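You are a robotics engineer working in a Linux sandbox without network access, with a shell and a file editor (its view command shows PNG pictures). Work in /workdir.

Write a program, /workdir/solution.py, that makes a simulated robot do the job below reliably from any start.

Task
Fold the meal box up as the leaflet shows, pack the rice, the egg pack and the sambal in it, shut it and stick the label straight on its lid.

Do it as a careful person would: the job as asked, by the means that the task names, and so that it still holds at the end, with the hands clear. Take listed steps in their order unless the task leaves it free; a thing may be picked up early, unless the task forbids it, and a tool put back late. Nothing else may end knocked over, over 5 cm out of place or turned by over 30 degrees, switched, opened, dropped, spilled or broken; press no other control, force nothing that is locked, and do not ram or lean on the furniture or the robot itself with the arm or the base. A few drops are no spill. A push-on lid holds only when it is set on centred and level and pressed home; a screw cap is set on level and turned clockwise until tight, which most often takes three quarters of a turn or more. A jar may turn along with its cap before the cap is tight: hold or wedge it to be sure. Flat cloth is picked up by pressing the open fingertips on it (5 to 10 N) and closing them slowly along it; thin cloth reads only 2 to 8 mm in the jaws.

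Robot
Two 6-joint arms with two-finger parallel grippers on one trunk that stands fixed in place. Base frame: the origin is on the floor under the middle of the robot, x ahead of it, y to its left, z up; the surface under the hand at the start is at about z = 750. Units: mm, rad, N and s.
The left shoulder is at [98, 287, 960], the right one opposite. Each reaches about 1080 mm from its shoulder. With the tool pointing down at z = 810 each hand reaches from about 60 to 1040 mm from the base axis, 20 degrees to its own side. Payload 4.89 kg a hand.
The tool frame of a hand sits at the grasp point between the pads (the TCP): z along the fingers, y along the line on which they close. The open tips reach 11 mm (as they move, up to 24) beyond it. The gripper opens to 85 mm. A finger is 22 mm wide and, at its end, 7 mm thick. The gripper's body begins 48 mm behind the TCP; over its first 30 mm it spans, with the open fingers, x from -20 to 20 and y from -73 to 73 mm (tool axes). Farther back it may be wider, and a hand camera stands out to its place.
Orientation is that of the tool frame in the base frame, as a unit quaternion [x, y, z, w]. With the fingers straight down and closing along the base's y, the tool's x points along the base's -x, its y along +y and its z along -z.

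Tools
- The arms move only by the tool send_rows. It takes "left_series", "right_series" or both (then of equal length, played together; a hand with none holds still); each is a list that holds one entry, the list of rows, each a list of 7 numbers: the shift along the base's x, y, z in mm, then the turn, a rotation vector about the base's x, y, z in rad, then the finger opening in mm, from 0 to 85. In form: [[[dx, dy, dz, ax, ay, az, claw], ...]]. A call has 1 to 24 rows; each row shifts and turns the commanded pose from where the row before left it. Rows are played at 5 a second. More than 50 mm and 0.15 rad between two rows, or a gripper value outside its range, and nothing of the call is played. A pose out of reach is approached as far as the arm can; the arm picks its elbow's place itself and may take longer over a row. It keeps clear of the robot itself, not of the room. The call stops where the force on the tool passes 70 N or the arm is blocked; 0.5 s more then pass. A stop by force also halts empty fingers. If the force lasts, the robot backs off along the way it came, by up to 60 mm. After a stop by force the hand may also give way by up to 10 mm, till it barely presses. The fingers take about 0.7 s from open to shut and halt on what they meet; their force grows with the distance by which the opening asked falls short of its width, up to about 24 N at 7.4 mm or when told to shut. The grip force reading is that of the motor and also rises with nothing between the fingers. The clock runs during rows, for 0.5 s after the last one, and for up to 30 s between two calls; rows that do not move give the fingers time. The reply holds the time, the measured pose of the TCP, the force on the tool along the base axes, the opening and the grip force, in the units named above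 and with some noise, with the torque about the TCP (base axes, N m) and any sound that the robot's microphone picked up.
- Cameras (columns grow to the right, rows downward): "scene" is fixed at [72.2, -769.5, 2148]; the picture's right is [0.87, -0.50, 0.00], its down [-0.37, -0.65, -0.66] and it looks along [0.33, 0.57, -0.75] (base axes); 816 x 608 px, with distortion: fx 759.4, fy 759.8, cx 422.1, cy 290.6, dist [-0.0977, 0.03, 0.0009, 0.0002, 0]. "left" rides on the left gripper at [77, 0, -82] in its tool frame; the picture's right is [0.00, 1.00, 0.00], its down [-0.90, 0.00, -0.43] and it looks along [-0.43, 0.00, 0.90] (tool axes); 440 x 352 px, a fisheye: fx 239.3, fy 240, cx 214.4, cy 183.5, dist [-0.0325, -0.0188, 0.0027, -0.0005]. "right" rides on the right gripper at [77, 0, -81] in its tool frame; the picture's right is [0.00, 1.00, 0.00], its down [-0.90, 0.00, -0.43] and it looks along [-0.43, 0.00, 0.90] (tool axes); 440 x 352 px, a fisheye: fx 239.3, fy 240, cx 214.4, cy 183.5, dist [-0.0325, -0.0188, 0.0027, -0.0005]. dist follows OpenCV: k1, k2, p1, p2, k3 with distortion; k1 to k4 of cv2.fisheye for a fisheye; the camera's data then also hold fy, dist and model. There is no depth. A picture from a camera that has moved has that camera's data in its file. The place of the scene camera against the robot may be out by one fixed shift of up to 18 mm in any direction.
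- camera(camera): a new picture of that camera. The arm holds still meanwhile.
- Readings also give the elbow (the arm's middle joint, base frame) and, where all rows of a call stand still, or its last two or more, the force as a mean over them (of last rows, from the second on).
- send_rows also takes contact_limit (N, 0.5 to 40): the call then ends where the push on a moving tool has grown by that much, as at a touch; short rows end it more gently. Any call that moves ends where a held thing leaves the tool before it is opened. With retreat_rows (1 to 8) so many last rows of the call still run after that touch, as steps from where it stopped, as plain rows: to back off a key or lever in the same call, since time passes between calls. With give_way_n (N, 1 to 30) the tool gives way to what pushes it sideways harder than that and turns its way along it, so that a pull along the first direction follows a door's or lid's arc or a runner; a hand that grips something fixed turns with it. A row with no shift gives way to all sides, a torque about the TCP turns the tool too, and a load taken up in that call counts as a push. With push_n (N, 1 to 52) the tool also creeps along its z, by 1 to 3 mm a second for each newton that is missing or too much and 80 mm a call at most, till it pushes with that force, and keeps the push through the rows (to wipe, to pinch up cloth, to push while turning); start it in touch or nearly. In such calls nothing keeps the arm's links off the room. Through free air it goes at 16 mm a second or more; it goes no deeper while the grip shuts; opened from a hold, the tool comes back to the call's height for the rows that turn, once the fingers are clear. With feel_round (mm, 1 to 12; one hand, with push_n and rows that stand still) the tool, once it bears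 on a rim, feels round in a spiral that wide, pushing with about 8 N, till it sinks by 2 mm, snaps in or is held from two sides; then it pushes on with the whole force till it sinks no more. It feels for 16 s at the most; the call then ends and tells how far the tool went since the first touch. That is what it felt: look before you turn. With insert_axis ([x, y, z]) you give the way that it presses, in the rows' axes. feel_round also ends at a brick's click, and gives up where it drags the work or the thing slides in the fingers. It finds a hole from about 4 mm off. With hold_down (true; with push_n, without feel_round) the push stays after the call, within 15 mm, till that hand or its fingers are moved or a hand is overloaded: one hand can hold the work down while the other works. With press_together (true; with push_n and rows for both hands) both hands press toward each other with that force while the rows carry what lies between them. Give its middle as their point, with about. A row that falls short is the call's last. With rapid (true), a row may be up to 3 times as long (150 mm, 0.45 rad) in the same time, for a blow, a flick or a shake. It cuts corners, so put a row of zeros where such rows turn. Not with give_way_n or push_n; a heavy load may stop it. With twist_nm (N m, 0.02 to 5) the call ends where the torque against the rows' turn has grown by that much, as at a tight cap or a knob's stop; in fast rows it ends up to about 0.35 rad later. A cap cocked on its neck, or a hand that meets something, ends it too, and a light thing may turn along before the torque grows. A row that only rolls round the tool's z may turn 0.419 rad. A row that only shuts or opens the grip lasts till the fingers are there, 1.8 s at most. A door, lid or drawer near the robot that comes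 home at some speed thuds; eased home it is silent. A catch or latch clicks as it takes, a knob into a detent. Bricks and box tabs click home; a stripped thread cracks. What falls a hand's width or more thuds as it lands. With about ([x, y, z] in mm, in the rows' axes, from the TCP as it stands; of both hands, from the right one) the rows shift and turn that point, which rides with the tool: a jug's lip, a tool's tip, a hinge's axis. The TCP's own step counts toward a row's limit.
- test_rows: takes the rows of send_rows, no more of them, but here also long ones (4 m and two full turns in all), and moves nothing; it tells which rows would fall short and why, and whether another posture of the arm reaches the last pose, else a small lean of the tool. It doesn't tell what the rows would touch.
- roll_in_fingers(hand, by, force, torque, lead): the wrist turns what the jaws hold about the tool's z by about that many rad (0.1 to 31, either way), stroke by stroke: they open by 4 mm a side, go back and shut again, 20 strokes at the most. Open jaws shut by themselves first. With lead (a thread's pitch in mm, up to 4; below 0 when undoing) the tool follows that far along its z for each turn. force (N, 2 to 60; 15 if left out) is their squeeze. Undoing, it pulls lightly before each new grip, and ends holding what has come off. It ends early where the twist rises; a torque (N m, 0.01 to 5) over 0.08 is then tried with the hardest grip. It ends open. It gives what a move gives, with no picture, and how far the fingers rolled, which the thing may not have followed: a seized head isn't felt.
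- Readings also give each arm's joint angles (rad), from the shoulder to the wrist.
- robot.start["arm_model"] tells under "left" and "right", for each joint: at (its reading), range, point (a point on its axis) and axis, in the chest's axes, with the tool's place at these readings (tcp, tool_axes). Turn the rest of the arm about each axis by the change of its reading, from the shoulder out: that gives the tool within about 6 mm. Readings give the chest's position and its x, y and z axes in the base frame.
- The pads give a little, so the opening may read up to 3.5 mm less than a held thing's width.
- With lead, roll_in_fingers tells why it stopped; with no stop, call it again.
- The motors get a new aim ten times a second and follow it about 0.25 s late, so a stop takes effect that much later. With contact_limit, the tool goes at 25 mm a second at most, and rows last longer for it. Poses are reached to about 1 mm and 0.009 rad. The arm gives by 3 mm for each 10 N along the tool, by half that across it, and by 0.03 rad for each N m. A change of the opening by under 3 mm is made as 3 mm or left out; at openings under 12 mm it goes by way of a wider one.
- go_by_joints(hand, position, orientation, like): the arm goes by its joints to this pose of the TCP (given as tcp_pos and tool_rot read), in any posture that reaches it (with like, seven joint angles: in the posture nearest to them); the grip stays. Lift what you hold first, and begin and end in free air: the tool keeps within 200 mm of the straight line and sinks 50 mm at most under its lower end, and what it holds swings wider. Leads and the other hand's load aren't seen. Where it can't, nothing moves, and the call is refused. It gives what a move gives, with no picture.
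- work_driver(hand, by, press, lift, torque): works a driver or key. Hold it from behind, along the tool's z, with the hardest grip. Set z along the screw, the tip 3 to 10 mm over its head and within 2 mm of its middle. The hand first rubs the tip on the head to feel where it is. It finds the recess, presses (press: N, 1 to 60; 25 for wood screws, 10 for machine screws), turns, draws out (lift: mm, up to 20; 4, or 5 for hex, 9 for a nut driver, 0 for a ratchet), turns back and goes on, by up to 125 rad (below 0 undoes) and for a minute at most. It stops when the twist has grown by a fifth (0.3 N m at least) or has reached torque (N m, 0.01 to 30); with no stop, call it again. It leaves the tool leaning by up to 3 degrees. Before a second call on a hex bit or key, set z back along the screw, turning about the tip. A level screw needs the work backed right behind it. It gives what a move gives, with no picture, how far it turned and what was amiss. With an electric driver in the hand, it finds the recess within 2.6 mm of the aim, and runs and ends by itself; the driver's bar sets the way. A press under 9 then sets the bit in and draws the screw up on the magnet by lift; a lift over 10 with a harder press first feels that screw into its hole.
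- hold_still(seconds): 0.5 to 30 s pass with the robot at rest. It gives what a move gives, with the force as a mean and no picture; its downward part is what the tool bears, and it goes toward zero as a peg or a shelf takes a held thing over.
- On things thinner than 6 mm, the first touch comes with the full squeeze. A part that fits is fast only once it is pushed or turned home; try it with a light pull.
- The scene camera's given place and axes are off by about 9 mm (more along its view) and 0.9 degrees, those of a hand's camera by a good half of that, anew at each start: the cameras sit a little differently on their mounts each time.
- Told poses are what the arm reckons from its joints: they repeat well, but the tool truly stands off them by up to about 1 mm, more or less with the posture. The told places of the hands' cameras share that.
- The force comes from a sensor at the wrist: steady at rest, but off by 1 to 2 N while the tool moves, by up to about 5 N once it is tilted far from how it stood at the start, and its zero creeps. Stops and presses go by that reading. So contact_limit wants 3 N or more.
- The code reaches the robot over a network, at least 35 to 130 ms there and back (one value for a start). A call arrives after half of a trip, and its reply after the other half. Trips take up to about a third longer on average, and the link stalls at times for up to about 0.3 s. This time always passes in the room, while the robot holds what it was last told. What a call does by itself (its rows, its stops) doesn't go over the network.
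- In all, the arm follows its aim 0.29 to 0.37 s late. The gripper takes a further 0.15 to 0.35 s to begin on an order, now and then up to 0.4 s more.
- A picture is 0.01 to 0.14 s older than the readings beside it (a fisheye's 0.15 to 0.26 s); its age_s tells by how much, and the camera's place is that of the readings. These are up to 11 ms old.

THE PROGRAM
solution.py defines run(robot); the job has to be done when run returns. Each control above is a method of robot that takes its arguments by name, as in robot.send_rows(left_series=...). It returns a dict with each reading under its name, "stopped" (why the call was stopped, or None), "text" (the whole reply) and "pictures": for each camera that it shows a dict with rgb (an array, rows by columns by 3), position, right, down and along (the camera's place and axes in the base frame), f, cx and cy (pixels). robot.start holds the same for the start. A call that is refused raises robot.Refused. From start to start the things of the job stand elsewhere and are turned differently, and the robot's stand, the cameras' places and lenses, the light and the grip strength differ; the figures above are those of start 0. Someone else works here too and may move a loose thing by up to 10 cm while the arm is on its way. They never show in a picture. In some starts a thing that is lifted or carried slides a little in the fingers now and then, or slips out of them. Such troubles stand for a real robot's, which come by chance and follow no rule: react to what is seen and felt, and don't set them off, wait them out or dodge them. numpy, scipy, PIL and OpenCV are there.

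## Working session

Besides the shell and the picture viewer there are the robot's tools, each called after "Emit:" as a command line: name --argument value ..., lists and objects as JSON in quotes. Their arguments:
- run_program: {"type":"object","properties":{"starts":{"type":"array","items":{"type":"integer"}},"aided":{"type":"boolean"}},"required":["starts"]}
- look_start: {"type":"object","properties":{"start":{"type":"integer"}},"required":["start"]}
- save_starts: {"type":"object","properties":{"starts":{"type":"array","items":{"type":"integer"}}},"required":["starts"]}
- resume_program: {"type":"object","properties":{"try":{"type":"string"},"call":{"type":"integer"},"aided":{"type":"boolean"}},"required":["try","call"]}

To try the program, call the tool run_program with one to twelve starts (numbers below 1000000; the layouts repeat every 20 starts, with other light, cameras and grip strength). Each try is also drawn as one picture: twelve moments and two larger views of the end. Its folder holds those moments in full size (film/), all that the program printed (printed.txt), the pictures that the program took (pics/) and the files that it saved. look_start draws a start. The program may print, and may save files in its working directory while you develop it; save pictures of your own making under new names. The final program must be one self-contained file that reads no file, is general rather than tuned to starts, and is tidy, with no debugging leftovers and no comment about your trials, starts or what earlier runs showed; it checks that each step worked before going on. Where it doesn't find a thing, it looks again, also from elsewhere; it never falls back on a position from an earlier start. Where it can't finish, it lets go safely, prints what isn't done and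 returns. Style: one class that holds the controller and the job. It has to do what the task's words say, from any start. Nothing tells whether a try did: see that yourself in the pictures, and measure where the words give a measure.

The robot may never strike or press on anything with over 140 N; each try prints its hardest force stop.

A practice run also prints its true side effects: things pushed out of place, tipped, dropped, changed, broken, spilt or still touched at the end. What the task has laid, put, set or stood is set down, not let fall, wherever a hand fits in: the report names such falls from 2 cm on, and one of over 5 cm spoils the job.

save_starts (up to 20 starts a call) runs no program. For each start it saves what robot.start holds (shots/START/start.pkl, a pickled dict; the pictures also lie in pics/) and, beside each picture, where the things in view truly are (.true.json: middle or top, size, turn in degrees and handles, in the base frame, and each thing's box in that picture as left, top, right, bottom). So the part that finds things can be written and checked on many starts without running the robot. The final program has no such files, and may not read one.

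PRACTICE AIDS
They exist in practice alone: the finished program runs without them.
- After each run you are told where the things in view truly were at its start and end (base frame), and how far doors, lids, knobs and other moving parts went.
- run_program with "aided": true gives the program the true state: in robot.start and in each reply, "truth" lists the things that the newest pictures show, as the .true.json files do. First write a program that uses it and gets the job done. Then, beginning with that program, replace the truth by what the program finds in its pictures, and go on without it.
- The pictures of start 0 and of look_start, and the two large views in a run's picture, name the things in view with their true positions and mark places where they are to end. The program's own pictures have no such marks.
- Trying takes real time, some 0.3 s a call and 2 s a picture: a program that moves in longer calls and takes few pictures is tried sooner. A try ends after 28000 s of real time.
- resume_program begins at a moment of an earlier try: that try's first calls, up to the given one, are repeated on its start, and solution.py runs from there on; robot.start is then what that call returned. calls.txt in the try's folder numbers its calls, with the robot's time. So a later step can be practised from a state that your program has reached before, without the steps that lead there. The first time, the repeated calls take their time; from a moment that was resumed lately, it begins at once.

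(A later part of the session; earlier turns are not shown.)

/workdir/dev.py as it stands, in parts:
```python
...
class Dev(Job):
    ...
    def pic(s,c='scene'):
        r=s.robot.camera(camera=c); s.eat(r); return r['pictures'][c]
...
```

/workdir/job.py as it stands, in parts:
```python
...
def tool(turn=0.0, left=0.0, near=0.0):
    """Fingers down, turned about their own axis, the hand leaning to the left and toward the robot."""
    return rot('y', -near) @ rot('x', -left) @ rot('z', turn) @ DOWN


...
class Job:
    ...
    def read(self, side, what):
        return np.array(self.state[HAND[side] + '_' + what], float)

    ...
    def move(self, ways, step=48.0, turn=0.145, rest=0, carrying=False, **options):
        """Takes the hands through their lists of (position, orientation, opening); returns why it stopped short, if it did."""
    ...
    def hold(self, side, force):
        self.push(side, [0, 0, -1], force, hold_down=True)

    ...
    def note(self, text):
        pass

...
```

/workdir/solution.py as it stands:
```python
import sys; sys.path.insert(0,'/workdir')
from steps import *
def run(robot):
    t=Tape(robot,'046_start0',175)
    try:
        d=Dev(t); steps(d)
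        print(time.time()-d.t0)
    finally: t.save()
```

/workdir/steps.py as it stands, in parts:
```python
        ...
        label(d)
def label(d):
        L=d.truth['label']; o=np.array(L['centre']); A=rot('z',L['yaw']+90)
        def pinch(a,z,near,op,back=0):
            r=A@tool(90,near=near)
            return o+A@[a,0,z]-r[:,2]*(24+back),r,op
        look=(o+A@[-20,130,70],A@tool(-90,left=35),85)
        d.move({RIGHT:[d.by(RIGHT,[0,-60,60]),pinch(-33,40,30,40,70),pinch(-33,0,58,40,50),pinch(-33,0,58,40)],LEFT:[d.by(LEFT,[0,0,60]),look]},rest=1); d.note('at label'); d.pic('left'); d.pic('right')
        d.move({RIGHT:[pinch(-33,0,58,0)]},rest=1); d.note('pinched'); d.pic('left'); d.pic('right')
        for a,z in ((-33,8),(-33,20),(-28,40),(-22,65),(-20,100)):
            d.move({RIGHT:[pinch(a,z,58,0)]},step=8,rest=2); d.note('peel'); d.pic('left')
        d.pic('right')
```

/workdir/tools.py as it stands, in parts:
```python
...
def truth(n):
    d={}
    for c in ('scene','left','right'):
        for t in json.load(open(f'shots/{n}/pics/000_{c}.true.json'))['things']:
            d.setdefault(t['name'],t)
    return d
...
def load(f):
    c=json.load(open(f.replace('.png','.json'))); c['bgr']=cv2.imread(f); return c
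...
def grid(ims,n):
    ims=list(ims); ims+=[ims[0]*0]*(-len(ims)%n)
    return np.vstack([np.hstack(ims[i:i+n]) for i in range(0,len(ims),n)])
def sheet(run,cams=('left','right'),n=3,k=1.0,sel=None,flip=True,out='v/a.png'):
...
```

```bash
cd /workdir; cat tools.py; cat runs/047_start0/printed.txt | tail -20; ls runs/047_start0/pics | tail -30; cat runs/047_start0/calls.txt | tail -22; python -c "
import json;d=json.load(open('shots/0/pics/000_scene.true.json'));
for t in (d if isinstance(d,list) else d.get('things',d)): print(t)" | cut -c1-400
```

```text
import json,pickle,numpy as np,cv2
def truth(n):
    d={}
    for c in ('scene','left','right'):
        for t in json.load(open(f'shots/{n}/pics/000_{c}.true.json'))['things']:
            d.setdefault(t['name'],t)
    return d
def start(n): return pickle.load(open(f'shots/{n}/start.pkl','rb'))
def project(cam,P):
    P=np.asarray(P,float); d=P-np.array(cam['position'])
    x=d@np.array(cam['right']); y=d@np.array(cam['down']); z=d@np.array(cam['along'])
    k=cam['dist']
    if cam['model']=='fisheye':
        r=np.hypot(x,y)+1e-9; t=np.arctan2(r,z)
        td=t*(1+k[0]*t**2+k[1]*t**4+k[2]*t**6+k[3]*t**8)
        u=td*x/r; v=td*y/r
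    else:
        a=x/z;b=y/z;r2=a*a+b*b
        g=1+k[0]*r2+k[1]*r2**2+k[4]*r2**3
        u=a*g+2*k[2]*a*b+k[3]*(r2+2*a*a); v=b*g+k[2]*(r2+2*b*b)+2*k[3]*a*b
    return np.stack([cam['f']*u+cam['cx'],cam['fy']*v+cam['cy']],-1)
def load(f):
    c=json.load(open(f.replace('.png','.json'))); c['bgr']=cv2.imread(f); return c
def rect(cam,o,ex,ey,w,h,s=1.0,img=None):
    u,v=np.meshgrid(np.arange(int(w*s))/s,np.arange(int(h*s))/s)
    P=np.array(o,float)+u[...,None]*np.array(ex)+v[...,None]*np.array(ey)
    m=project(cam,P).astype(np.float32)
    return cv2.remap(cam['bgr'] if img is None else img,m[...,0],m[...,1],cv2.INTER_CUBIC)
def grid(ims,n):
    ims=list(ims); ims+=[ims[0]*0]*(-len(ims)%n)
    return np.vstack([np.hstack(ims[i:i+n]) for i in range(0,len(ims),n)])
def sheet(run,cams=('left','right'),n=3,k=1.0,sel=None,flip=True,out='v/a.png'):
    import glob,os
    fs=[f for f in sorted(glob.glob(f'runs/{run}*/pics/*.png')) if f[:-4].split('_')[-1] in cams]
    if sel is not None: fs=fs[sel] if isinstance(sel,slice) else [fs[i] for i in sel]
    ims=[]
    for f in fs:
        a=cv2.resize(cv2.imread(f),None,fx=k,fy=k,interpolation=cv2.INTER_CUBIC)
        if flip and 'scene' not in f: a=np.ascontiguousarray(a[::-1,::-1])
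        cv2.putText(a,os.path.basename(f)[:-4],(4,16),0,0.5,(0,255,255),1); ims.append(a)
    cv2.imwrite(out,grid(ims,n))
[510.  60. -10.]
None
None
at label #176 t=408.8 |l [166.3 -96.6 136.4] F[-1.4 -0.2 2.7] w85 |r [172.4 -221.5 76. ] F[-1.5 0.4 -2. ] w40 | 
pinched #179 t=410.7 |r [174.3 -221.6 79.3] F[-0.3 -0.3 6.8] w3 | labe[205.9 -216.2 80. ] y-81 t0
peel #182 t=412.1 |r [176.1 -221.2 84.2] F[5.2 1.7 0.2] w1 | labe[205.9 -216.2 83. ] y-81 t0
peel #184 t=413.7 |r [174.7 -221.5 87.8] F[3.7 1.4 -16.8] w2 | labe[203. -216.9 85. ] y-81 t0
peel #186 t=415.5 |r [179.8 -220.4 108.2] F[2.4 0.7 -17.3] w2 | labe[205.9 -216.2 100. ] y-81 t11
peel #188 t=417.5 |r [184.3 -220.1 136.9] F[1.3 0.8 -19.2] w3 | labe[206.9 -216. 117. ] y-81 t30
peel #190 t=419.8 |r [187.1 -219.4 172.7] F[-0.2 0.9 -23. ] w2 | labe[198. -212.9 133. ] y-77 t51
42.10312271118164
222_scene.json
222_scene.png
224_left.json
224_left.png
225_right.json
225_right.png
227_left.json
227_left.png
228_right.json
228_right.png
230_left.json
230_left.png
232_left.json
232_left.png
234_left.json
234_left.png
236_left.json
236_left.png
238_left.json
238_left.png
239_right.json
239_right.png
171 399.5 s send_rows
172 402.2 s send_rows
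173 403.6 s send_rows
174 404.7 s send_rows
175 404.8 s camera
176 408.8 s send_rows
177 408.9 s camera
178 408.9 s camera
179 410.7 s send_rows
180 410.7 s camera
181 410.8 s camera
182 412.1 s send_rows
183 412.2 s camera
184 413.7 s send_rows
185 413.8 s camera
186 415.5 s send_rows
187 415.6 s camera
188 417.5 s send_rows
189 417.6 s camera
190 419.8 s send_rows
191 419.8 s camera
192 419.9 s camera
{'name': 'meal box', 'centre': [505.0, 119.0, 751.0], 'size': [196.0, 121.0, 3.0], 'yaw': -92.0, 'tilt': 0, 'foot_top_z': [750.0, 753.0], 'box': [339, 328, 427, 394]}
{'name': 'rice', 'centre': [712.0, 333.0, 768.0], 'size': [80.0, 50.0, 20.0], 'yaw': 15.0, 'tilt': 0, 'foot_top_z': [758.0, 778.0]}
{'name': 'meal box inside', 'top': [509.0, 119.0, 753.0], 'size': [152.0, 94.0], 'yaw': -92.0}
{'name': 'egg pack', 'centre': [690.0, 415.0, 768.0], 'size': [70.0, 48.0, 21.0], 'yaw': 15.0, 'tilt': 0, 'foot_top_z': [758.0, 779.0]}
{'name': 'sambal', 'centre': [670.0, 493.0, 767.0], 'size': [47.0, 47.0, 19.0], 'yaw': 15.0, 'tilt': 0, 'foot_top_z': [758.0, 777.0], 'box': [360, 227, 379, 244]}
{'name': 'label', 'centre': [673.0, -202.0, 825.0], 'size': [100.0, 92.0, 0.0], 'yaw': -94.0, 'tilt': 0, 'foot_top_z': [824.0, 826.0], 'box': [499, 398, 565, 456]}
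{'name': 'meal box right back ear', 'centre': [596.0, -6.0, 751.0], 'handles': [[592.0, -28.0, 751.0]], 'moves': 'turns', 'axis': [-1.0, 0.03, 0.0], 'pivot': [599.0, 21.0, 751.0], 'now': 0.0, 'shut_open': [90.0, 0.0], 'box': [428, 377, 461, 407]}
{'name': 'meal box right outer wall', 'centre': [500.0, -16.0, 751.0], 'moves': 'turns', 'axis': [-1.0, 0.03, 0.0], 'pivot': [502.0, 21.0, 751.0], 'now': -0.0, 'shut_open': [90.0, 0.0], 'box': [387, 390, 445, 439]}
{'name': 'meal box right wall top', 'centre': [499.0, -56.0, 751.0], 'moves': 'turns', 'axis': [-1.0, 0.03, 0.0], 'pivot': [499.0, -52.0, 751.0], 'now': 0.0, 'shut_open': [90.0, 0.0], 'box': [394, 416, 444, 441]}
{'name': 'meal box right inner wall', 'centre': [498.0, -95.0, 751.0], 'handles': [[497.0, -123.0, 751.0]], 'moves': 'turns', 'axis': [-1.0, 0.03, 0.0], 'pivot': [499.0, -59.0, 751.0], 'now': 0.0, 'shut_open': [90.0, 0.0], 'box': [396, 419, 460, 468]}
{'name': 'meal board', 'centre': [689.0, 420.0, 765.0], 'size': [120.0, 270.0, 30.0], 'yaw': 15.0, 'tilt': 0, 'foot_top_z': [750.0, 780.0], 'box': [337, 210, 423, 296]}
{'name': 'meal box right lid wing', 'centre': [693.0, -2.0, 751.0], 'handles': [[704.0, -31.0, 751.0]], 'moves': 'turns', 'axis': [-1.0, 0.03, 0.0], 'pivot': [693.0, 26.0, 751.0], 'now': 0.0, 'shut_open': [90.0, 0.0], 'box': [455, 355, 503, 386]}
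{'name': 'meal box left inner wall', 'centre': [512.0, 333.0, 751.0], 'handles': [[513.0, 361.0, 751.0]], 'moves': 'turns', 'axis': [1.0, -0.03, 0.0], 'pivot': [511.0, 297.0, 751.0], 'now': 0.0, 'shut_open': [90.0, 0.0], 'box': [316, 286, 371, 323]}
{'name': 'meal box back wall', 'centre': [602.0, 116.0, 751.0], 'moves': 'turns', 'axis': [-0.03, -1.0, 0.0], 'pivot': [565.0, 117.0, 751.0], 'now': -0.0, 'shut_open': [90.0, 0.0], 'box': [388, 320, 456, 389]}
{'name': 'meal box right front ear', 'centre': [405.0, 0.0, 751.0], 'handles': [[408.0, -21.0, 751.0]], 'moves': 'turns', 'axis': [-1.0, 0.03, 0.0], 'pivot': [404.0, 27.0, 751.0], 'now': -0.0, 'shut_open': [90.0, 0.0]}
{'name': 'meal box left wall top', 'centre': [511.0, 294.0, 751.0], 'moves': 'turns', 'axis': [1.0, -0.03, 0.0], 'pivot': [511.0, 290.0, 751.0], 'now': 0.0, 'shut_open': [90.0, 0.0], 'box': [326, 305, 372, 325]}
```

```bash
cd /workdir; python -c "
from tools import *
ims=[]
for f in ('224_left','227_left','230_left','232_left','234_left','236_left'):
    a=cv2.imread(f'runs/047_start0/pics/{f}.png')[::-1,::-1]
    a=cv2.resize(np.ascontiguousarray(a),None,fx=1.3,fy=1.3,interpolation=cv2.INTER_CUBIC); cv2.putText(a,f,(4,16),0,0.5,(0,255,255),1); ims.append(a)
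cv2.imwrite('v/a.png',grid(ims,3))
"; ls runs/003_start0/pics/*.png
```

```text
runs/003_start0/pics/000_left.png
runs/003_start0/pics/000_right.png
runs/003_start0/pics/000_scene.png
runs/003_start0/pics/006_right.png
runs/003_start0/pics/009_right.png
runs/003_start0/pics/013_right.png
runs/003_start0/pics/016_right.png
runs/003_start0/pics/019_right.png
runs/003_start0/pics/023_right.png
runs/003_start0/pics/026_right.png
runs/003_start0/pics/030_right.png
runs/003_start0/pics/033_right.png
runs/003_start0/pics/036_right.png
runs/003_start0/pics/041_right.png
runs/003_start0/pics/045_right.png
runs/003_start0/pics/048_right.png
runs/003_start0/pics/051_right.png
runs/003_start0/pics/055_right.png
runs/003_start0/pics/060_right.png
runs/003_start0/pics/065_right.png
runs/003_start0/pics/067_scene.png
```

View /workdir/v/a.png

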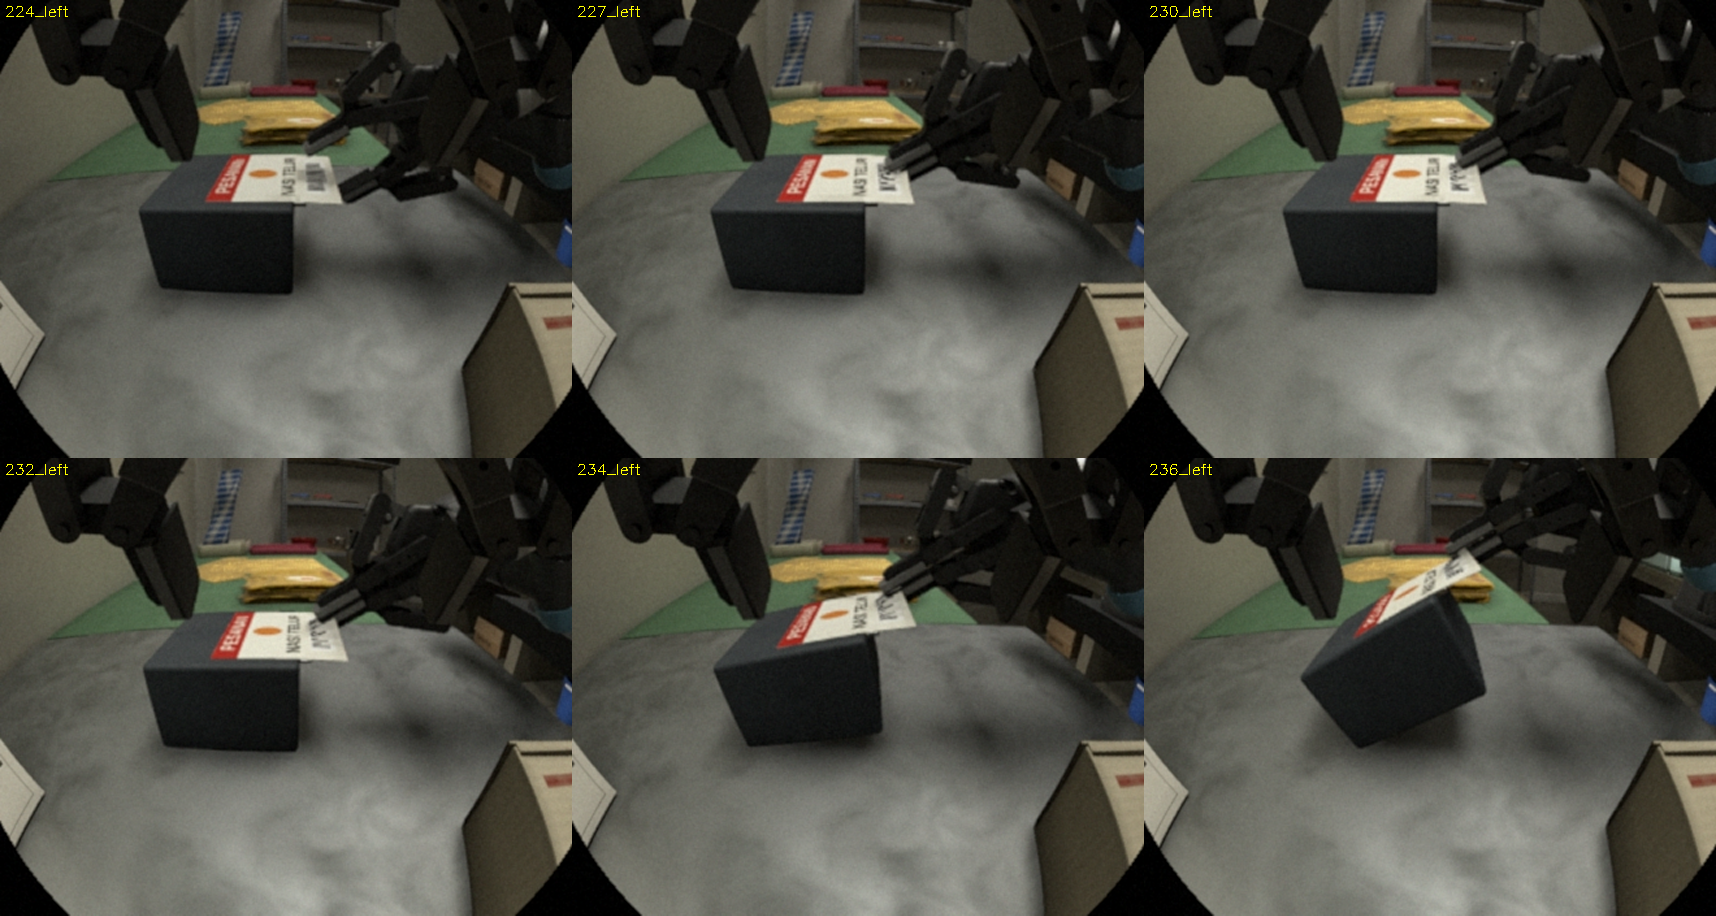

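```bash
cd /workdir; python -c "
from tools import *
sheet('003_start0',cams=('right',),n=5,k=0.8)
"
```

```text
(no output)
```

View /workdir/v/a.png

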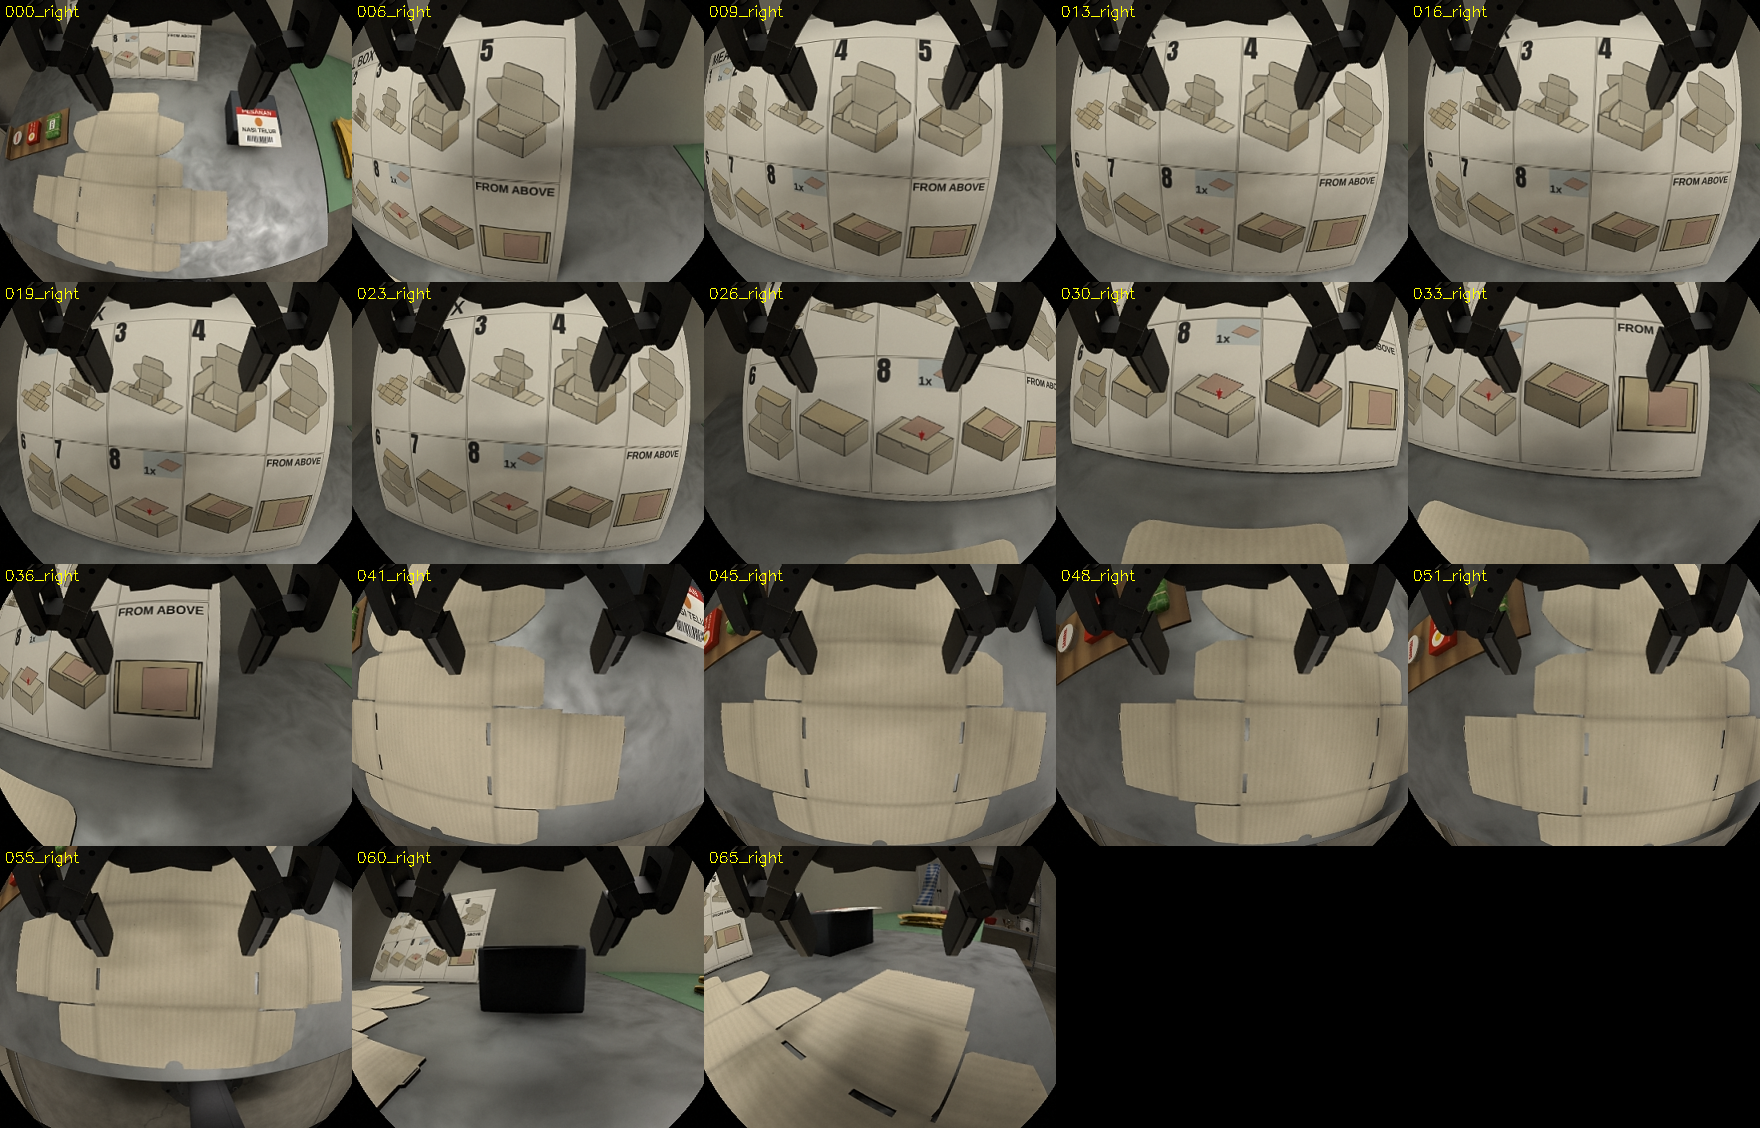

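```bash
cd /workdir; python - <<'E'
s=open('steps.py').read()
s=s[:s.index('def label(d)')]+'''def label(d):
        L=d.truth['label']; o=np.array(L['centre']); A=rot('z',L['yaw']+90)
        def pinch(a,z,near,op,back=0):
            r=A@tool(90,near=near)
            return o+A@[a,0,z]-r[:,2]*(24+back),r,op
        look=(o+A@[-20,130,70],A@tool(-90,left=35),85)
        a0=-38
        d.move({RIGHT:[d.by(RIGHT,[0,-60,60]),pinch(a0,40,30,40,70),pinch(a0,0,58,40,50),pinch(a0,0,58,30)],LEFT:[d.by(LEFT,[0,0,60]),look]},rest=1); d.note('at label'); d.pic('left')
        d.move({RIGHT:[pinch(a0,0,58,0)]},rest=2); d.note('pinched'); d.pic('left')
        for a,z in ((0,6),(0,12),(1,20),(4,35),(10,55),(16,80),(20,110)):
            st=d.move({RIGHT:[pinch(a0+a,z,58,0)]},step=4,rest=2,contact_limit=9,carrying=True); d.note(f'peel {st}'); d.pic('left')
            if st: break
        if st:
            d.move({RIGHT:[pinch(a0,2,58,0)]},rest=2); d.note('back')
            for a in (-4,-8,-14,-25,-50,-80):
                st=d.move({RIGHT:[pinch(a0+a,2,58,0)]},step=4,rest=2,contact_limit=14,carrying=True); d.note(f'pull {st}'); d.pic('left')
                if st: break
        d.pic('right')
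'''
open('steps.py','w').write(s)
E
```

```text
(no output)
```

Emit:
resume_program --try "046_start0" --call 175 --aided true

```text
start 0: the program ran to its end; ended at 429 s after 24 calls; force stops 0; side effects: meal label is still touched; picture: runs/048_start0/film.png
truly, at the start (base frame, mm): meal box middle [505.0, 119.0, 751.0], turned -92.0 degrees; rice middle [712.0, 333.0, 768.0], turned 15.0 degrees; meal box inside top [509.0, 119.0, 753.0], turned -92.0 degrees; egg pack middle [690.0, 415.0, 768.0], turned 15.0 degrees; sambal middle [670.0, 493.0, 767.0], turned 15.0 degrees; label middle [673.0, -202.0, 825.0], turned -94.0 degrees; meal box right back ear middle [596.0, -6.0, 751.0], turned to 0.0 degrees (shut 90.0, open 0.0); meal box right outer wall middle [500.0, -16.0, 751.0], turned to -0.0 degrees (shut 90.0, open 0.0); meal box right wall top middle [499.0, -56.0, 751.0], turned to 0.0 degrees (shut 90.0, open 0.0); meal box right inner wall middle [498.0, -95.0, 751.0], turned to 0.0 degrees (shut 90.0, open 0.0); meal board middle [689.0, 420.0, 765.0], turned 15.0 degrees; meal box right lid wing middle [693.0, -2.0, 751.0], turned to 0.0 degrees (shut 90.0, open 0.0); meal box left inner wall middle [512.0, 333.0, 751.0], turned to 0.0 degrees (shut 90.0, open 0.0); meal box back wall middle [602.0, 116.0, 751.0], turned to -0.0 degrees (shut 90.0, open 0.0); meal box right front ear middle [405.0, 0.0, 751.0], turned to -0.0 degrees (shut 90.0, open 0.0); meal box left wall top middle [511.0, 294.0, 751.0], turned to 0.0 degrees (shut 90.0, open 0.0)
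truly, at the end (base frame, mm): meal box middle [521.0, 55.0, 751.0], turned -103.0 degrees; label middle [604.0, -193.0, 826.0], turned -88.0 degrees; label feeder middle [641.0, -192.0, 787.0], turned -88.0 degrees; meal box right wall top middle [499.0, -38.0, 825.0], turned to 88.7 degrees (shut 90.0, open 0.0); meal box right outer wall middle [498.0, -41.0, 788.0], turned to 89.6 degrees (shut 90.0, open 0.0); meal box right inner wall middle [500.0, -34.0, 789.0], turned to 90.7 degrees (shut 90.0, open 0.0); meal box right lid wing middle [502.0, -31.0, 795.0], turned to 89.2 degrees (shut 90.0, open 0.0); meal box back wall middle [579.0, 41.0, 788.0], turned to 91.0 degrees (shut 90.0, open 0.0); meal box lid middle [521.0, 55.0, 822.0], turned to 91.2 degrees (shut 90.0, open 0.0); meal box left wall top middle [543.0, 147.0, 825.0], turned to 86.2 degrees (shut 90.0, open 0.0); meal box left inner wall middle [542.0, 144.0, 789.0], turned to 93.2 degrees (shut 90.0, open 0.0); meal box leaflet middle [977.0, 120.0, 883.0], turned -95.0 degrees
truly, parts that move: meal box right back ear turns from 90 (shut) to 0 (open) degrees: 0 at the start, 0 to 0 on the way, 0 at the end; meal box right outer wall turns from 90 (shut) to 0 (open) degrees: -0 at the start, -0 to 89.6 on the way, 89.6 at the end; meal box right wall top turns from 90 (shut) to 0 (open) degrees: 0 at the start, 0 to 88.7 on the way, 88.7 at the end; meal box right inner wall turns from 90 (shut) to 0 (open) degrees: 0 at the start, 0 to 90.7 on the way, 90.7 at the end; meal box right lid wing turns from 90 (shut) to 0 (open) degrees: 0 at the start, 0 to 89.2 on the way, 89.2 at the end; meal box left inner wall turns from 90 (shut) to 0 (open) degrees: 0 at the start, 0 to 93.2 on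 the way, 93.2 at the end; meal box back wall turns from 90 (shut) to 0 (open) degrees: -0 at the start, -0 to 91 on the way, 91 at the end; meal box right front ear turns from 90 (shut) to 0 (open) degrees: -0 at the start, -0 to -0 on the way, -0 at the end
[510.  60. -10.]
None
None
at label #176 t=408.8 |l [166.8 -96.5 136.5] F[-0.8 -0.6 2.2] w85 |r [167.9 -222.5 75.5] F[-1.8 0.1 -2.2] w30 | 
pinched #178 t=410.8 |r [168.4 -222.8 77.3] F[-1.7 -0.4 2.1] w3 | labe[205.9 -216.2 77. ] y-81 t0
peel None #180 t=412.3 |r [169.5 -222.3 82.6] F[1.1 0.2 0.9] w2 | labe[205.9 -216.2 80. ] y-81 t0
peel None #182 t=413.9 |r [171.6 -222. 87.2] F[4.9 1.5 -3.8] w1 | labe[205.9 -216.2 83. ] y-81 t0
     >> ["stopped in row 4 (right hand): the force on the tool changed by as much as was asked; the commanded pose now lies on the row's line, as far along as the tool got"]
peel stopped in row 4 (right hand): the force on the tool changed by as much as was asked; the commanded pose now lies on the row's line, as far along as the tool got #184 t=415.4 |r [171.6 -221.7 88.6] F[-3.4 0.4 -3.3] w0 | labe[205.9 -216.2 84. ] y-81 t0
back #186 t=416.8 |r [167.7 -222.7 79.7] F[-3.6 0.8 2.9] w2 | labe[205.9 -216.2 79. ] y-81 t0
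pull None #187 t=418.3 |r [167.2 -222.5 78.7] F[4.5 1.5 1.3] w2 | labe[205.9 -216.2 78. ] y-81 t0
pull None #189 t=419.9 |r [165.7 -222.7 78. ] F[13.6 4.2 -1. ] w2 | labe[204. -216.7 77. ] y-81 t1
pull None #191 t=421.5 |r [159.9 -223.9 77.2] F[12.5 4. -0.8] w2 | labe[198.9 -216.8 76. ] y-81 t5
pull None #193 t=423.3 |r [148.1 -225.9 78. ] F[9.5 1.7 -0.5] w2 | labe[187.2 -219.5 77. ] y-80 t0
pull None #195 t=425.9 |r [123.1 -230.7 77.1] F[10.2 2.6 -1.7] w2 | labe[163.9 -220.8 77. ] y-77 t0
pull None #197 t=428.7 |r [94. -234.8 76.9] F[10.7 2.9 -2.9] w1 | labe[136.7 -223. 76. ] y-75 t0
55.27018189430237
```

```bash
cd /workdir; python - <<'E'
s=open('steps.py').read()
s=s[:s.index("        for a,z in ((0,6)")]+'''        for a,z,n in ((-35,6,55),(-30,11,48),(-24,14,40),(-18,15,32),(-8,21,24),(4,30,16),(18,40,10),(36,53,5),(56,67,0),(76,81,0),(85,105,0)):
            st=d.move({RIGHT:[pinch(a,z,n,0)]},step=6,rest=2,contact_limit=12,carrying=True); d.note(f'peel {st}'); d.pic('left')
            if st: break
        d.pic('right')
'''
open('steps.py','w').write(s)
E
sed -i "s/'046_start0',175/'048_start0',178/" solution.py
```

```text
(no output)
```

Emit:
resume_program --try "048_start0" --call 178 --aided true

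```text
start 0: the program ran to its end; ended at 431 s after 24 calls; force stops 0; side effects: meal label feed tipped; meal label is still touched; meal label does not stay where it was left; picture: runs/049_start0/film.png
truly, at the start (base frame, mm): meal box middle [505.0, 119.0, 751.0], turned -92.0 degrees; rice middle [712.0, 333.0, 768.0], turned 15.0 degrees; meal box inside top [509.0, 119.0, 753.0], turned -92.0 degrees; egg pack middle [690.0, 415.0, 768.0], turned 15.0 degrees; sambal middle [670.0, 493.0, 767.0], turned 15.0 degrees; label middle [673.0, -202.0, 825.0], turned -94.0 degrees; meal box right back ear middle [596.0, -6.0, 751.0], turned to 0.0 degrees (shut 90.0, open 0.0); meal box right outer wall middle [500.0, -16.0, 751.0], turned to -0.0 degrees (shut 90.0, open 0.0); meal box right wall top middle [499.0, -56.0, 751.0], turned to 0.0 degrees (shut 90.0, open 0.0); meal box right inner wall middle [498.0, -95.0, 751.0], turned to 0.0 degrees (shut 90.0, open 0.0); meal board middle [689.0, 420.0, 765.0], turned 15.0 degrees; meal box right lid wing middle [693.0, -2.0, 751.0], turned to 0.0 degrees (shut 90.0, open 0.0); meal box left inner wall middle [512.0, 333.0, 751.0], turned to 0.0 degrees (shut 90.0, open 0.0); meal box back wall middle [602.0, 116.0, 751.0], turned to -0.0 degrees (shut 90.0, open 0.0); meal box right front ear middle [405.0, 0.0, 751.0], turned to -0.0 degrees (shut 90.0, open 0.0); meal box left wall top middle [511.0, 294.0, 751.0], turned to 0.0 degrees (shut 90.0, open 0.0)
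truly, at the end (base frame, mm): meal box middle [521.0, 55.0, 751.0], turned -103.0 degrees; label middle [759.0, -207.0, 876.0], turned -94.0 degrees; label feeder middle [756.0, -207.0, 819.0], turned -94.0 degrees; meal box back wall middle [579.0, 41.0, 788.0], turned to 91.0 degrees (shut 90.0, open 0.0); meal box right wall top middle [499.0, -38.0, 825.0], turned to 88.7 degrees (shut 90.0, open 0.0); meal box right lid wing middle [502.0, -31.0, 795.0], turned to 89.2 degrees (shut 90.0, open 0.0); meal box right inner wall middle [500.0, -34.0, 789.0], turned to 90.7 degrees (shut 90.0, open 0.0); meal box right outer wall middle [498.0, -41.0, 788.0], turned to 89.6 degrees (shut 90.0, open 0.0); meal box lid middle [521.0, 55.0, 822.0], turned to 91.2 degrees (shut 90.0, open 0.0); meal box left wall top middle [543.0, 147.0, 825.0], turned to 86.2 degrees (shut 90.0, open 0.0); meal box front wall middle [462.0, 69.0, 788.0], turned to 89.3 degrees (shut 90.0, open 0.0); meal box left inner wall middle [542.0, 144.0, 789.0], turned to 93.2 degrees (shut 90.0, open 0.0); meal box leaflet middle [977.0, 120.0, 883.0], turned -95.0 degrees
truly, parts that move: meal box right back ear turns from 90 (shut) to 0 (open) degrees: 0 at the start, 0 to 0 on the way, 0 at the end; meal box right outer wall turns from 90 (shut) to 0 (open) degrees: -0 at the start, -0 to 89.6 on the way, 89.6 at the end; meal box right wall top turns from 90 (shut) to 0 (open) degrees: 0 at the start, 0 to 88.7 on the way, 88.7 at the end; meal box right inner wall turns from 90 (shut) to 0 (open) degrees: 0 at the start, 0 to 90.7 on the way, 90.7 at the end; meal box right lid wing turns from 90 (shut) to 0 (open) degrees: 0 at the start, 0 to 89.2 on the way, 89.2 at the end; meal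 box left inner wall turns from 90 (shut) to 0 (open) degrees: 0 at the start, 0 to 93.2 on the way, 93.2 at the end; meal box back wall turns from 90 (shut) to 0 (open) degrees: -0 at the start, -0 to 91 on the way, 91 at the end; meal box right front ear turns from 90 (shut) to 0 (open) degrees: -0 at the start, -0 to -0 on the way, -0 at the end
[510.  60. -10.]
None
None
pinched #178 t=410.8 |r [168.4 -222.8 77.3] F[-1.7 -0.4 2.1] w3 | labe[205.9 -216.2 77. ] y-81 t0
peel None #180 t=412.9 |r [169.8 -222.6 83.2] F[-4.7 -2.7 3. ] w2 | labe[205.9 -216.2 81. ] y-81 t0
peel None #182 t=414.4 |r [174.2 -221.8 90.1] F[-9.5 -4.9 7.2] w0 | labe[205.9 -216.2 85. ] y-81 t0
peel None #184 t=416.0 |r [178.3 -221.2 93.4] F[-12.7 -5.8 7.6] w1 | labe[205.9 -216.2 87. ] y-81 t0
peel None #186 t=417.6 |r [185.5 -220. 96.9] F[-10.7 -6.2 13.2] w2 | labe[206.9 -216. 90. ] y-81 t0
peel None #188 t=419.4 |r [196.1 -218.9 98.1] F[-6.3 -5. 3.4] w4 | 
peel None #190 t=421.4 |r [206. -217.2 101.9] F[-7.8 -4.9 -5.4] w5 | labe[209.8 -215.3 94. ] y-81 t3
peel None #192 t=423.4 |r [220.8 -214.7 112.6] F[-9. -3.3 -2.2] w5 | labe[220.8 -213.8 101. ] y-81 t10
peel None #194 t=425.6 |r [238.5 -211.8 127.6] F[-7. -2.9 -1. ] w5 | labe[237.5 -211. 111. ] y-81 t20
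peel None #196 t=427.8 |r [258.9 -208.8 141.8] F[-4.8 -2.1 -0.4] w3 | labe[258.2 -207.2 119. ] y-81 t31
peel None #198 t=430.0 |r [280.4 -205.5 156.3] F[-2.1 -2. 1.7] w1 | labe[289.1 -203.2 126. ] y-81 t46
     >> ["stopped in row 3 (right hand): the force on the tool changed by as much as was asked; the commanded pose now lies on the row's line, as far along as the tool got"]
peel stopped in row 3 (right hand): the force on the tool changed by as much as was asked; the commanded pose now lies on the row's line, as far along as the tool got #200 t=431.4 |r [282.4 -204.9 157. ] F[-0.8 -1.2 -3.4] w0 | labe[292. -202.5 126. ] y-81 t48
53.529956340789795
```

```bash
cd /workdir; cat >> tools.py <<'E'
def crops(run,cam,box,k=3,n=4,sel=None,out='v/a.png'):
    import glob,os
    fs=[f for f in sorted(glob.glob(f'runs/{run}*/pics/*_{cam}.png'))]
    if sel is not None: fs=fs[sel]
    ims=[]
    for f in fs:
        a=cv2.imread(f)
        if cam!='scene': a=a[::-1,::-1]
        a=a[box[1]:box[3],box[0]:box[2]]
        a=(255*(a/255.)**0.6).astype(np.uint8)
        a=cv2.resize(np.ascontiguousarray(a),None,fx=k,fy=k,interpolation=cv2.INTER_CUBIC); cv2.putText(a,os.path.basename(f)[:-4],(4,16),0,0.5,(0,255,255),1); ims.append(a)
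    cv2.imwrite(out,grid(ims,n))
E
python -c "
from tools import *
crops('049','left',(120,50,300,200),k=2.6,n=4)"; ls runs/049*/pics/*left.png
```

```text
runs/049_start0/pics/227_left.png
runs/049_start0/pics/229_left.png
runs/049_start0/pics/231_left.png
runs/049_start0/pics/233_left.png
runs/049_start0/pics/235_left.png
runs/049_start0/pics/237_left.png
runs/049_start0/pics/239_left.png
runs/049_start0/pics/241_left.png
runs/049_start0/pics/243_left.png
runs/049_start0/pics/246_left.png
runs/049_start0/pics/248_left.png
runs/049_start0/pics/250_left.png
```

View /workdir/v/a.png

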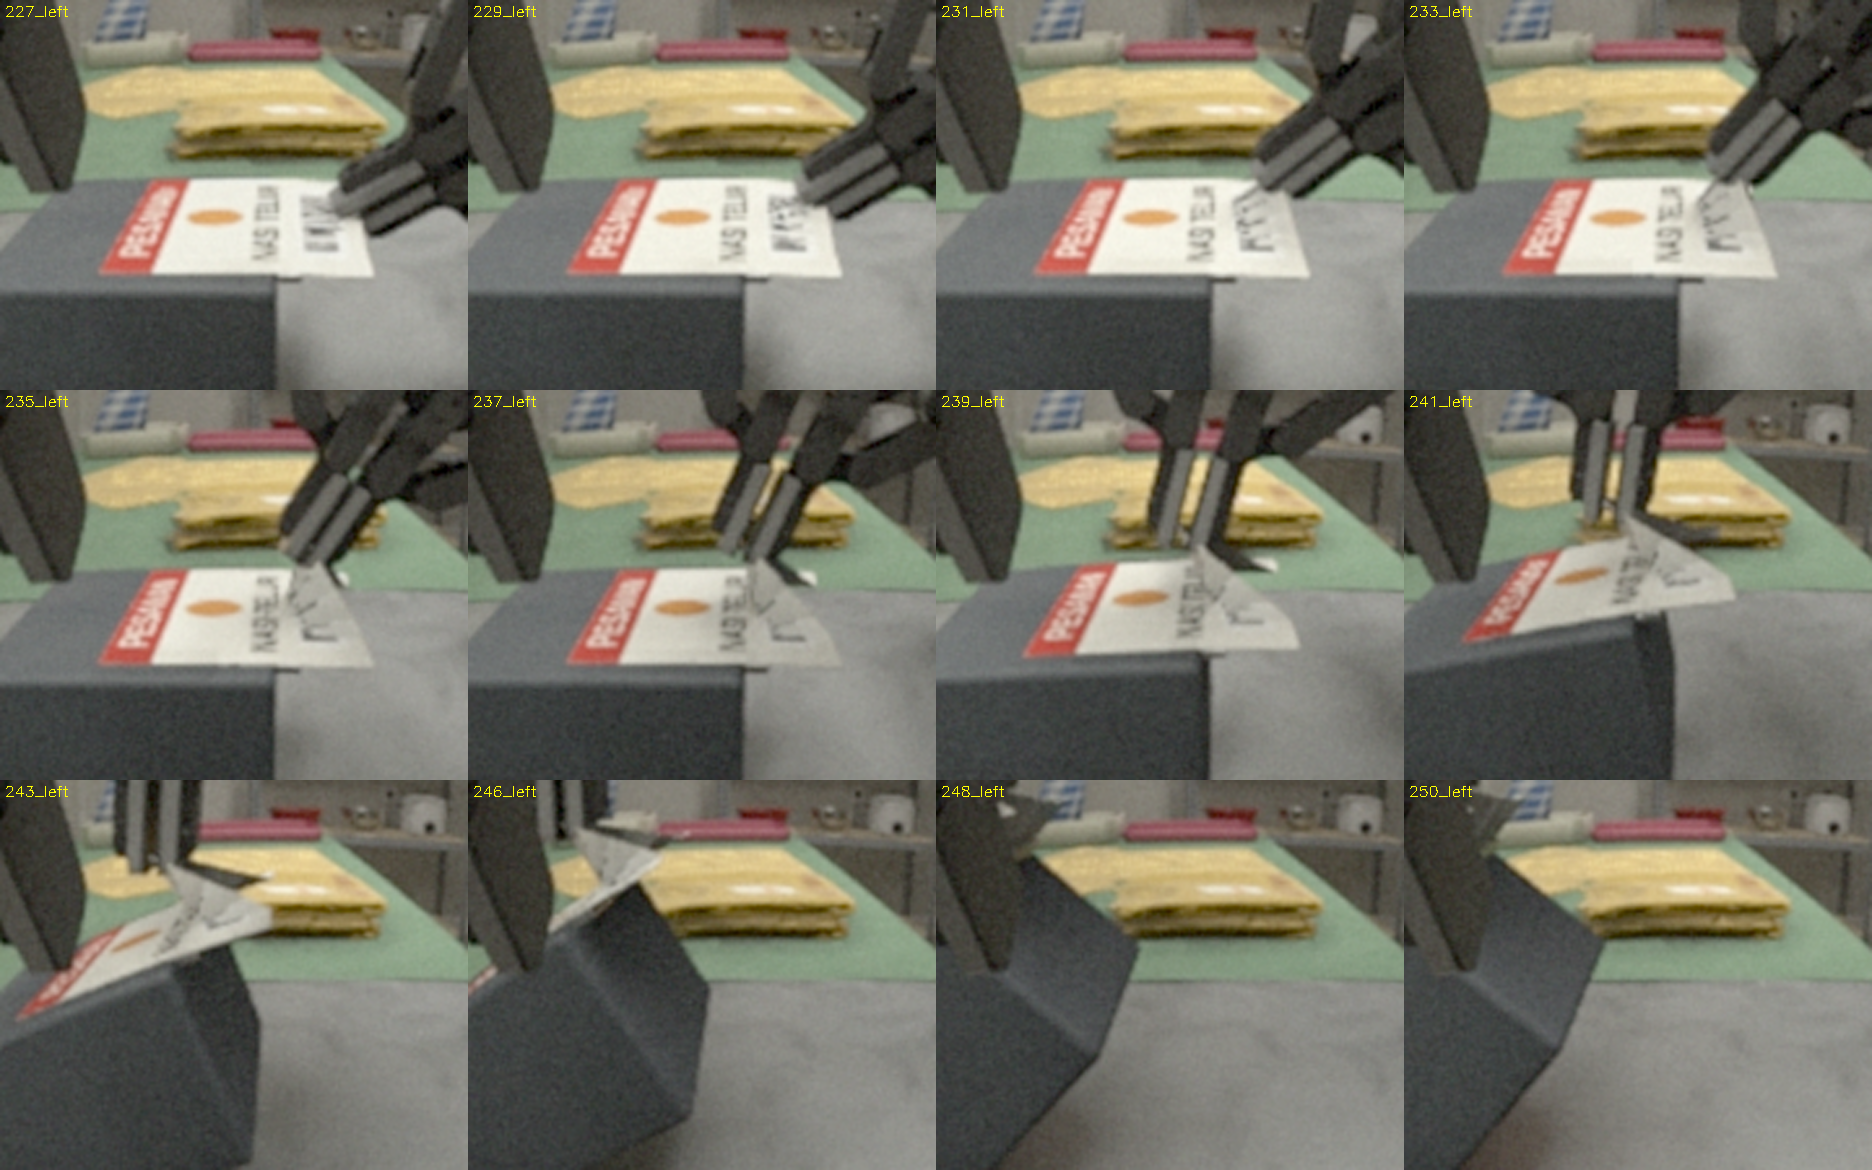

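```bash
cd /workdir; ls runs/049*/pics/*right.png runs/048*/pics/*right.png; python -c "
from tools import *
import glob
ims=[]
for f in ['runs/047_start0/pics/225_right.png','runs/047_start0/pics/228_right.png','runs/047_start0/pics/239_right.png',sorted(glob.glob('runs/048*/pics/*right.png'))[-1],sorted(glob.glob('runs/049*/pics/*right.png'))[-1],'runs/049_start0/pics/237_left.png']:
    a=cv2.imread(f); a=(255*(a/255.)**0.7).astype(np.uint8)
    a=a[100:340,70:370] if 'right' in f else cv2.resize(a[::-1,::-1][80:200,140:290],None,fx=2,fy=2,interpolation=cv2.INTER_CUBIC)
    a=cv2.resize(np.ascontiguousarray(a),None,fx=2,fy=2,interpolation=cv2.INTER_CUBIC); ims.append(a)
cv2.imwrite('v/a.png',grid(ims,3))
"
```

```text
runs/048_start0/pics/248_right.png
runs/049_start0/pics/251_right.png
```

View /workdir/v/a.png

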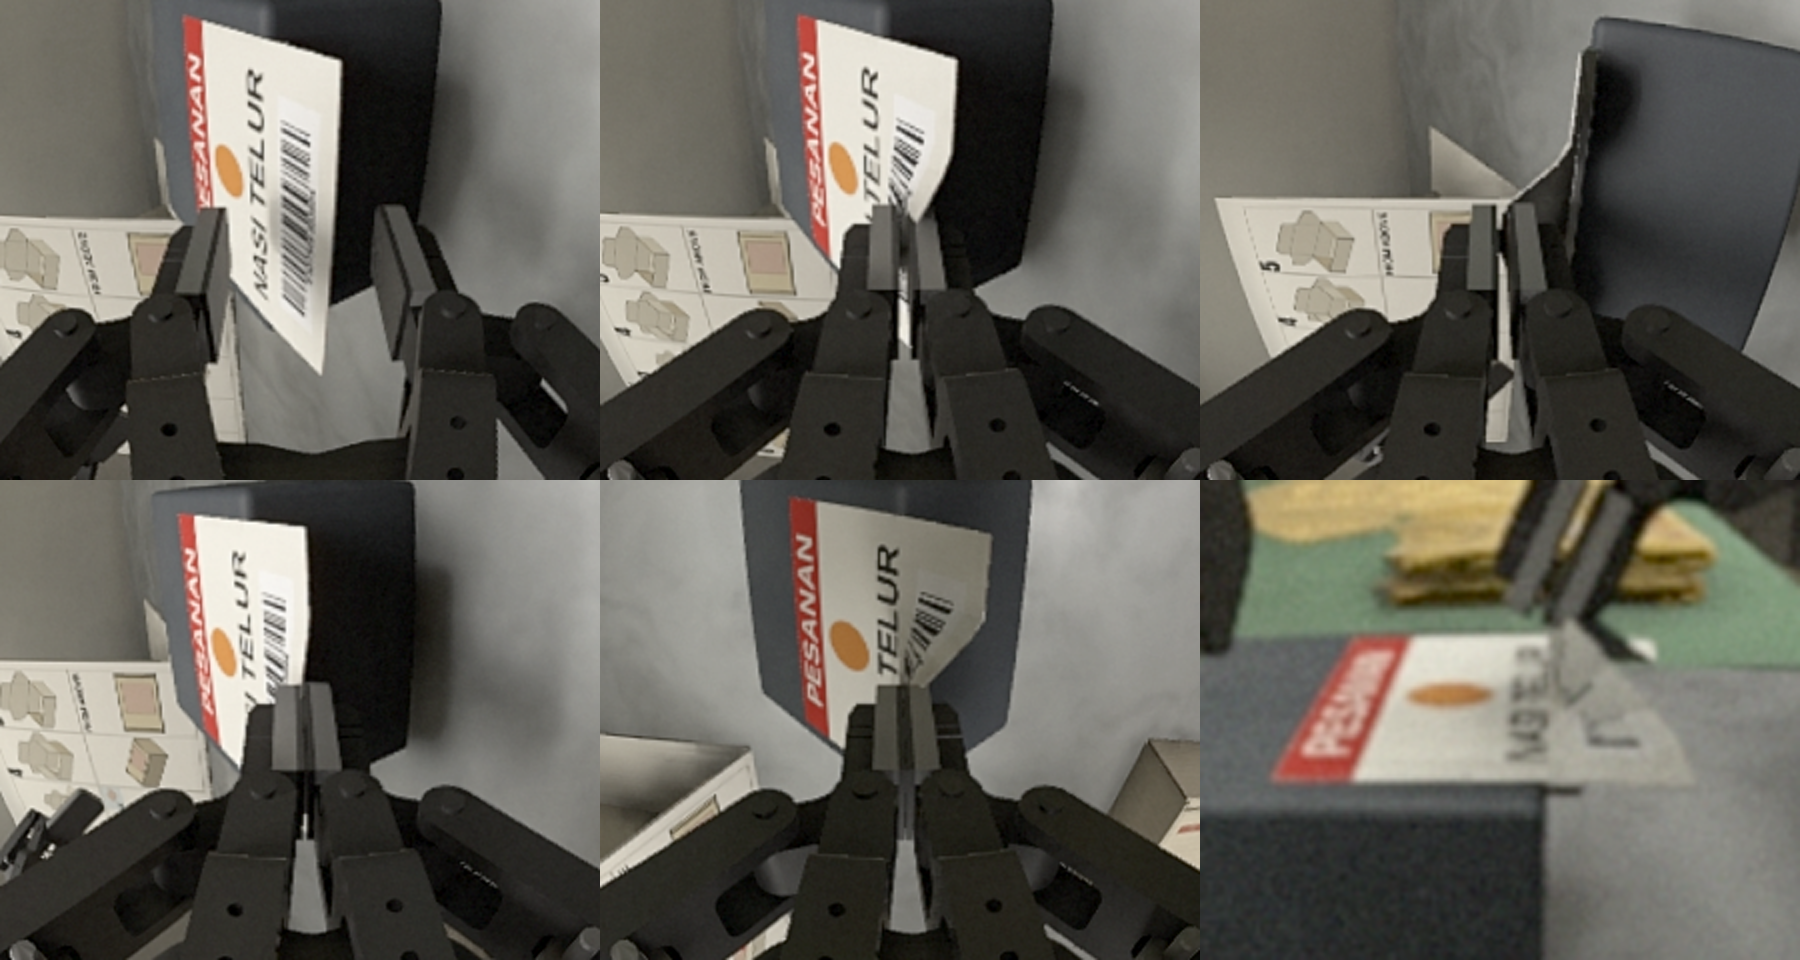

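```bash
cd /workdir; python - <<'E'
s=open('steps.py').read()
s=s[:s.index("        for a,z,n in ((-35,6,55)")]+'''        r=A@tool(-90,left=35)
        d.move({LEFT:[(o+A@[60,20,50]-r[:,2]*24,r,0),(o+A@[60,0,5]-r[:,2]*24,r,0)]}); d.hold(LEFT,45); d.note('held')
        H=-18
        for ang,L in ((32,20),(45,20),(60,20),(60,23),(60,26),(60,29),(60,32),(60,36),(60,42),(60,52),(60,70)):
            st=d.move({RIGHT:[pinch(H-L*cos(ang),L*sin(ang),90-ang,0)]},step=6,rest=4,carrying=True); d.note(f'peel {ang} {L} {st}'); d.pic('left')
            if st: break
        d.pic('right')
'''
open('steps.py','w').write(s)
E
```

```text
(no output)
```

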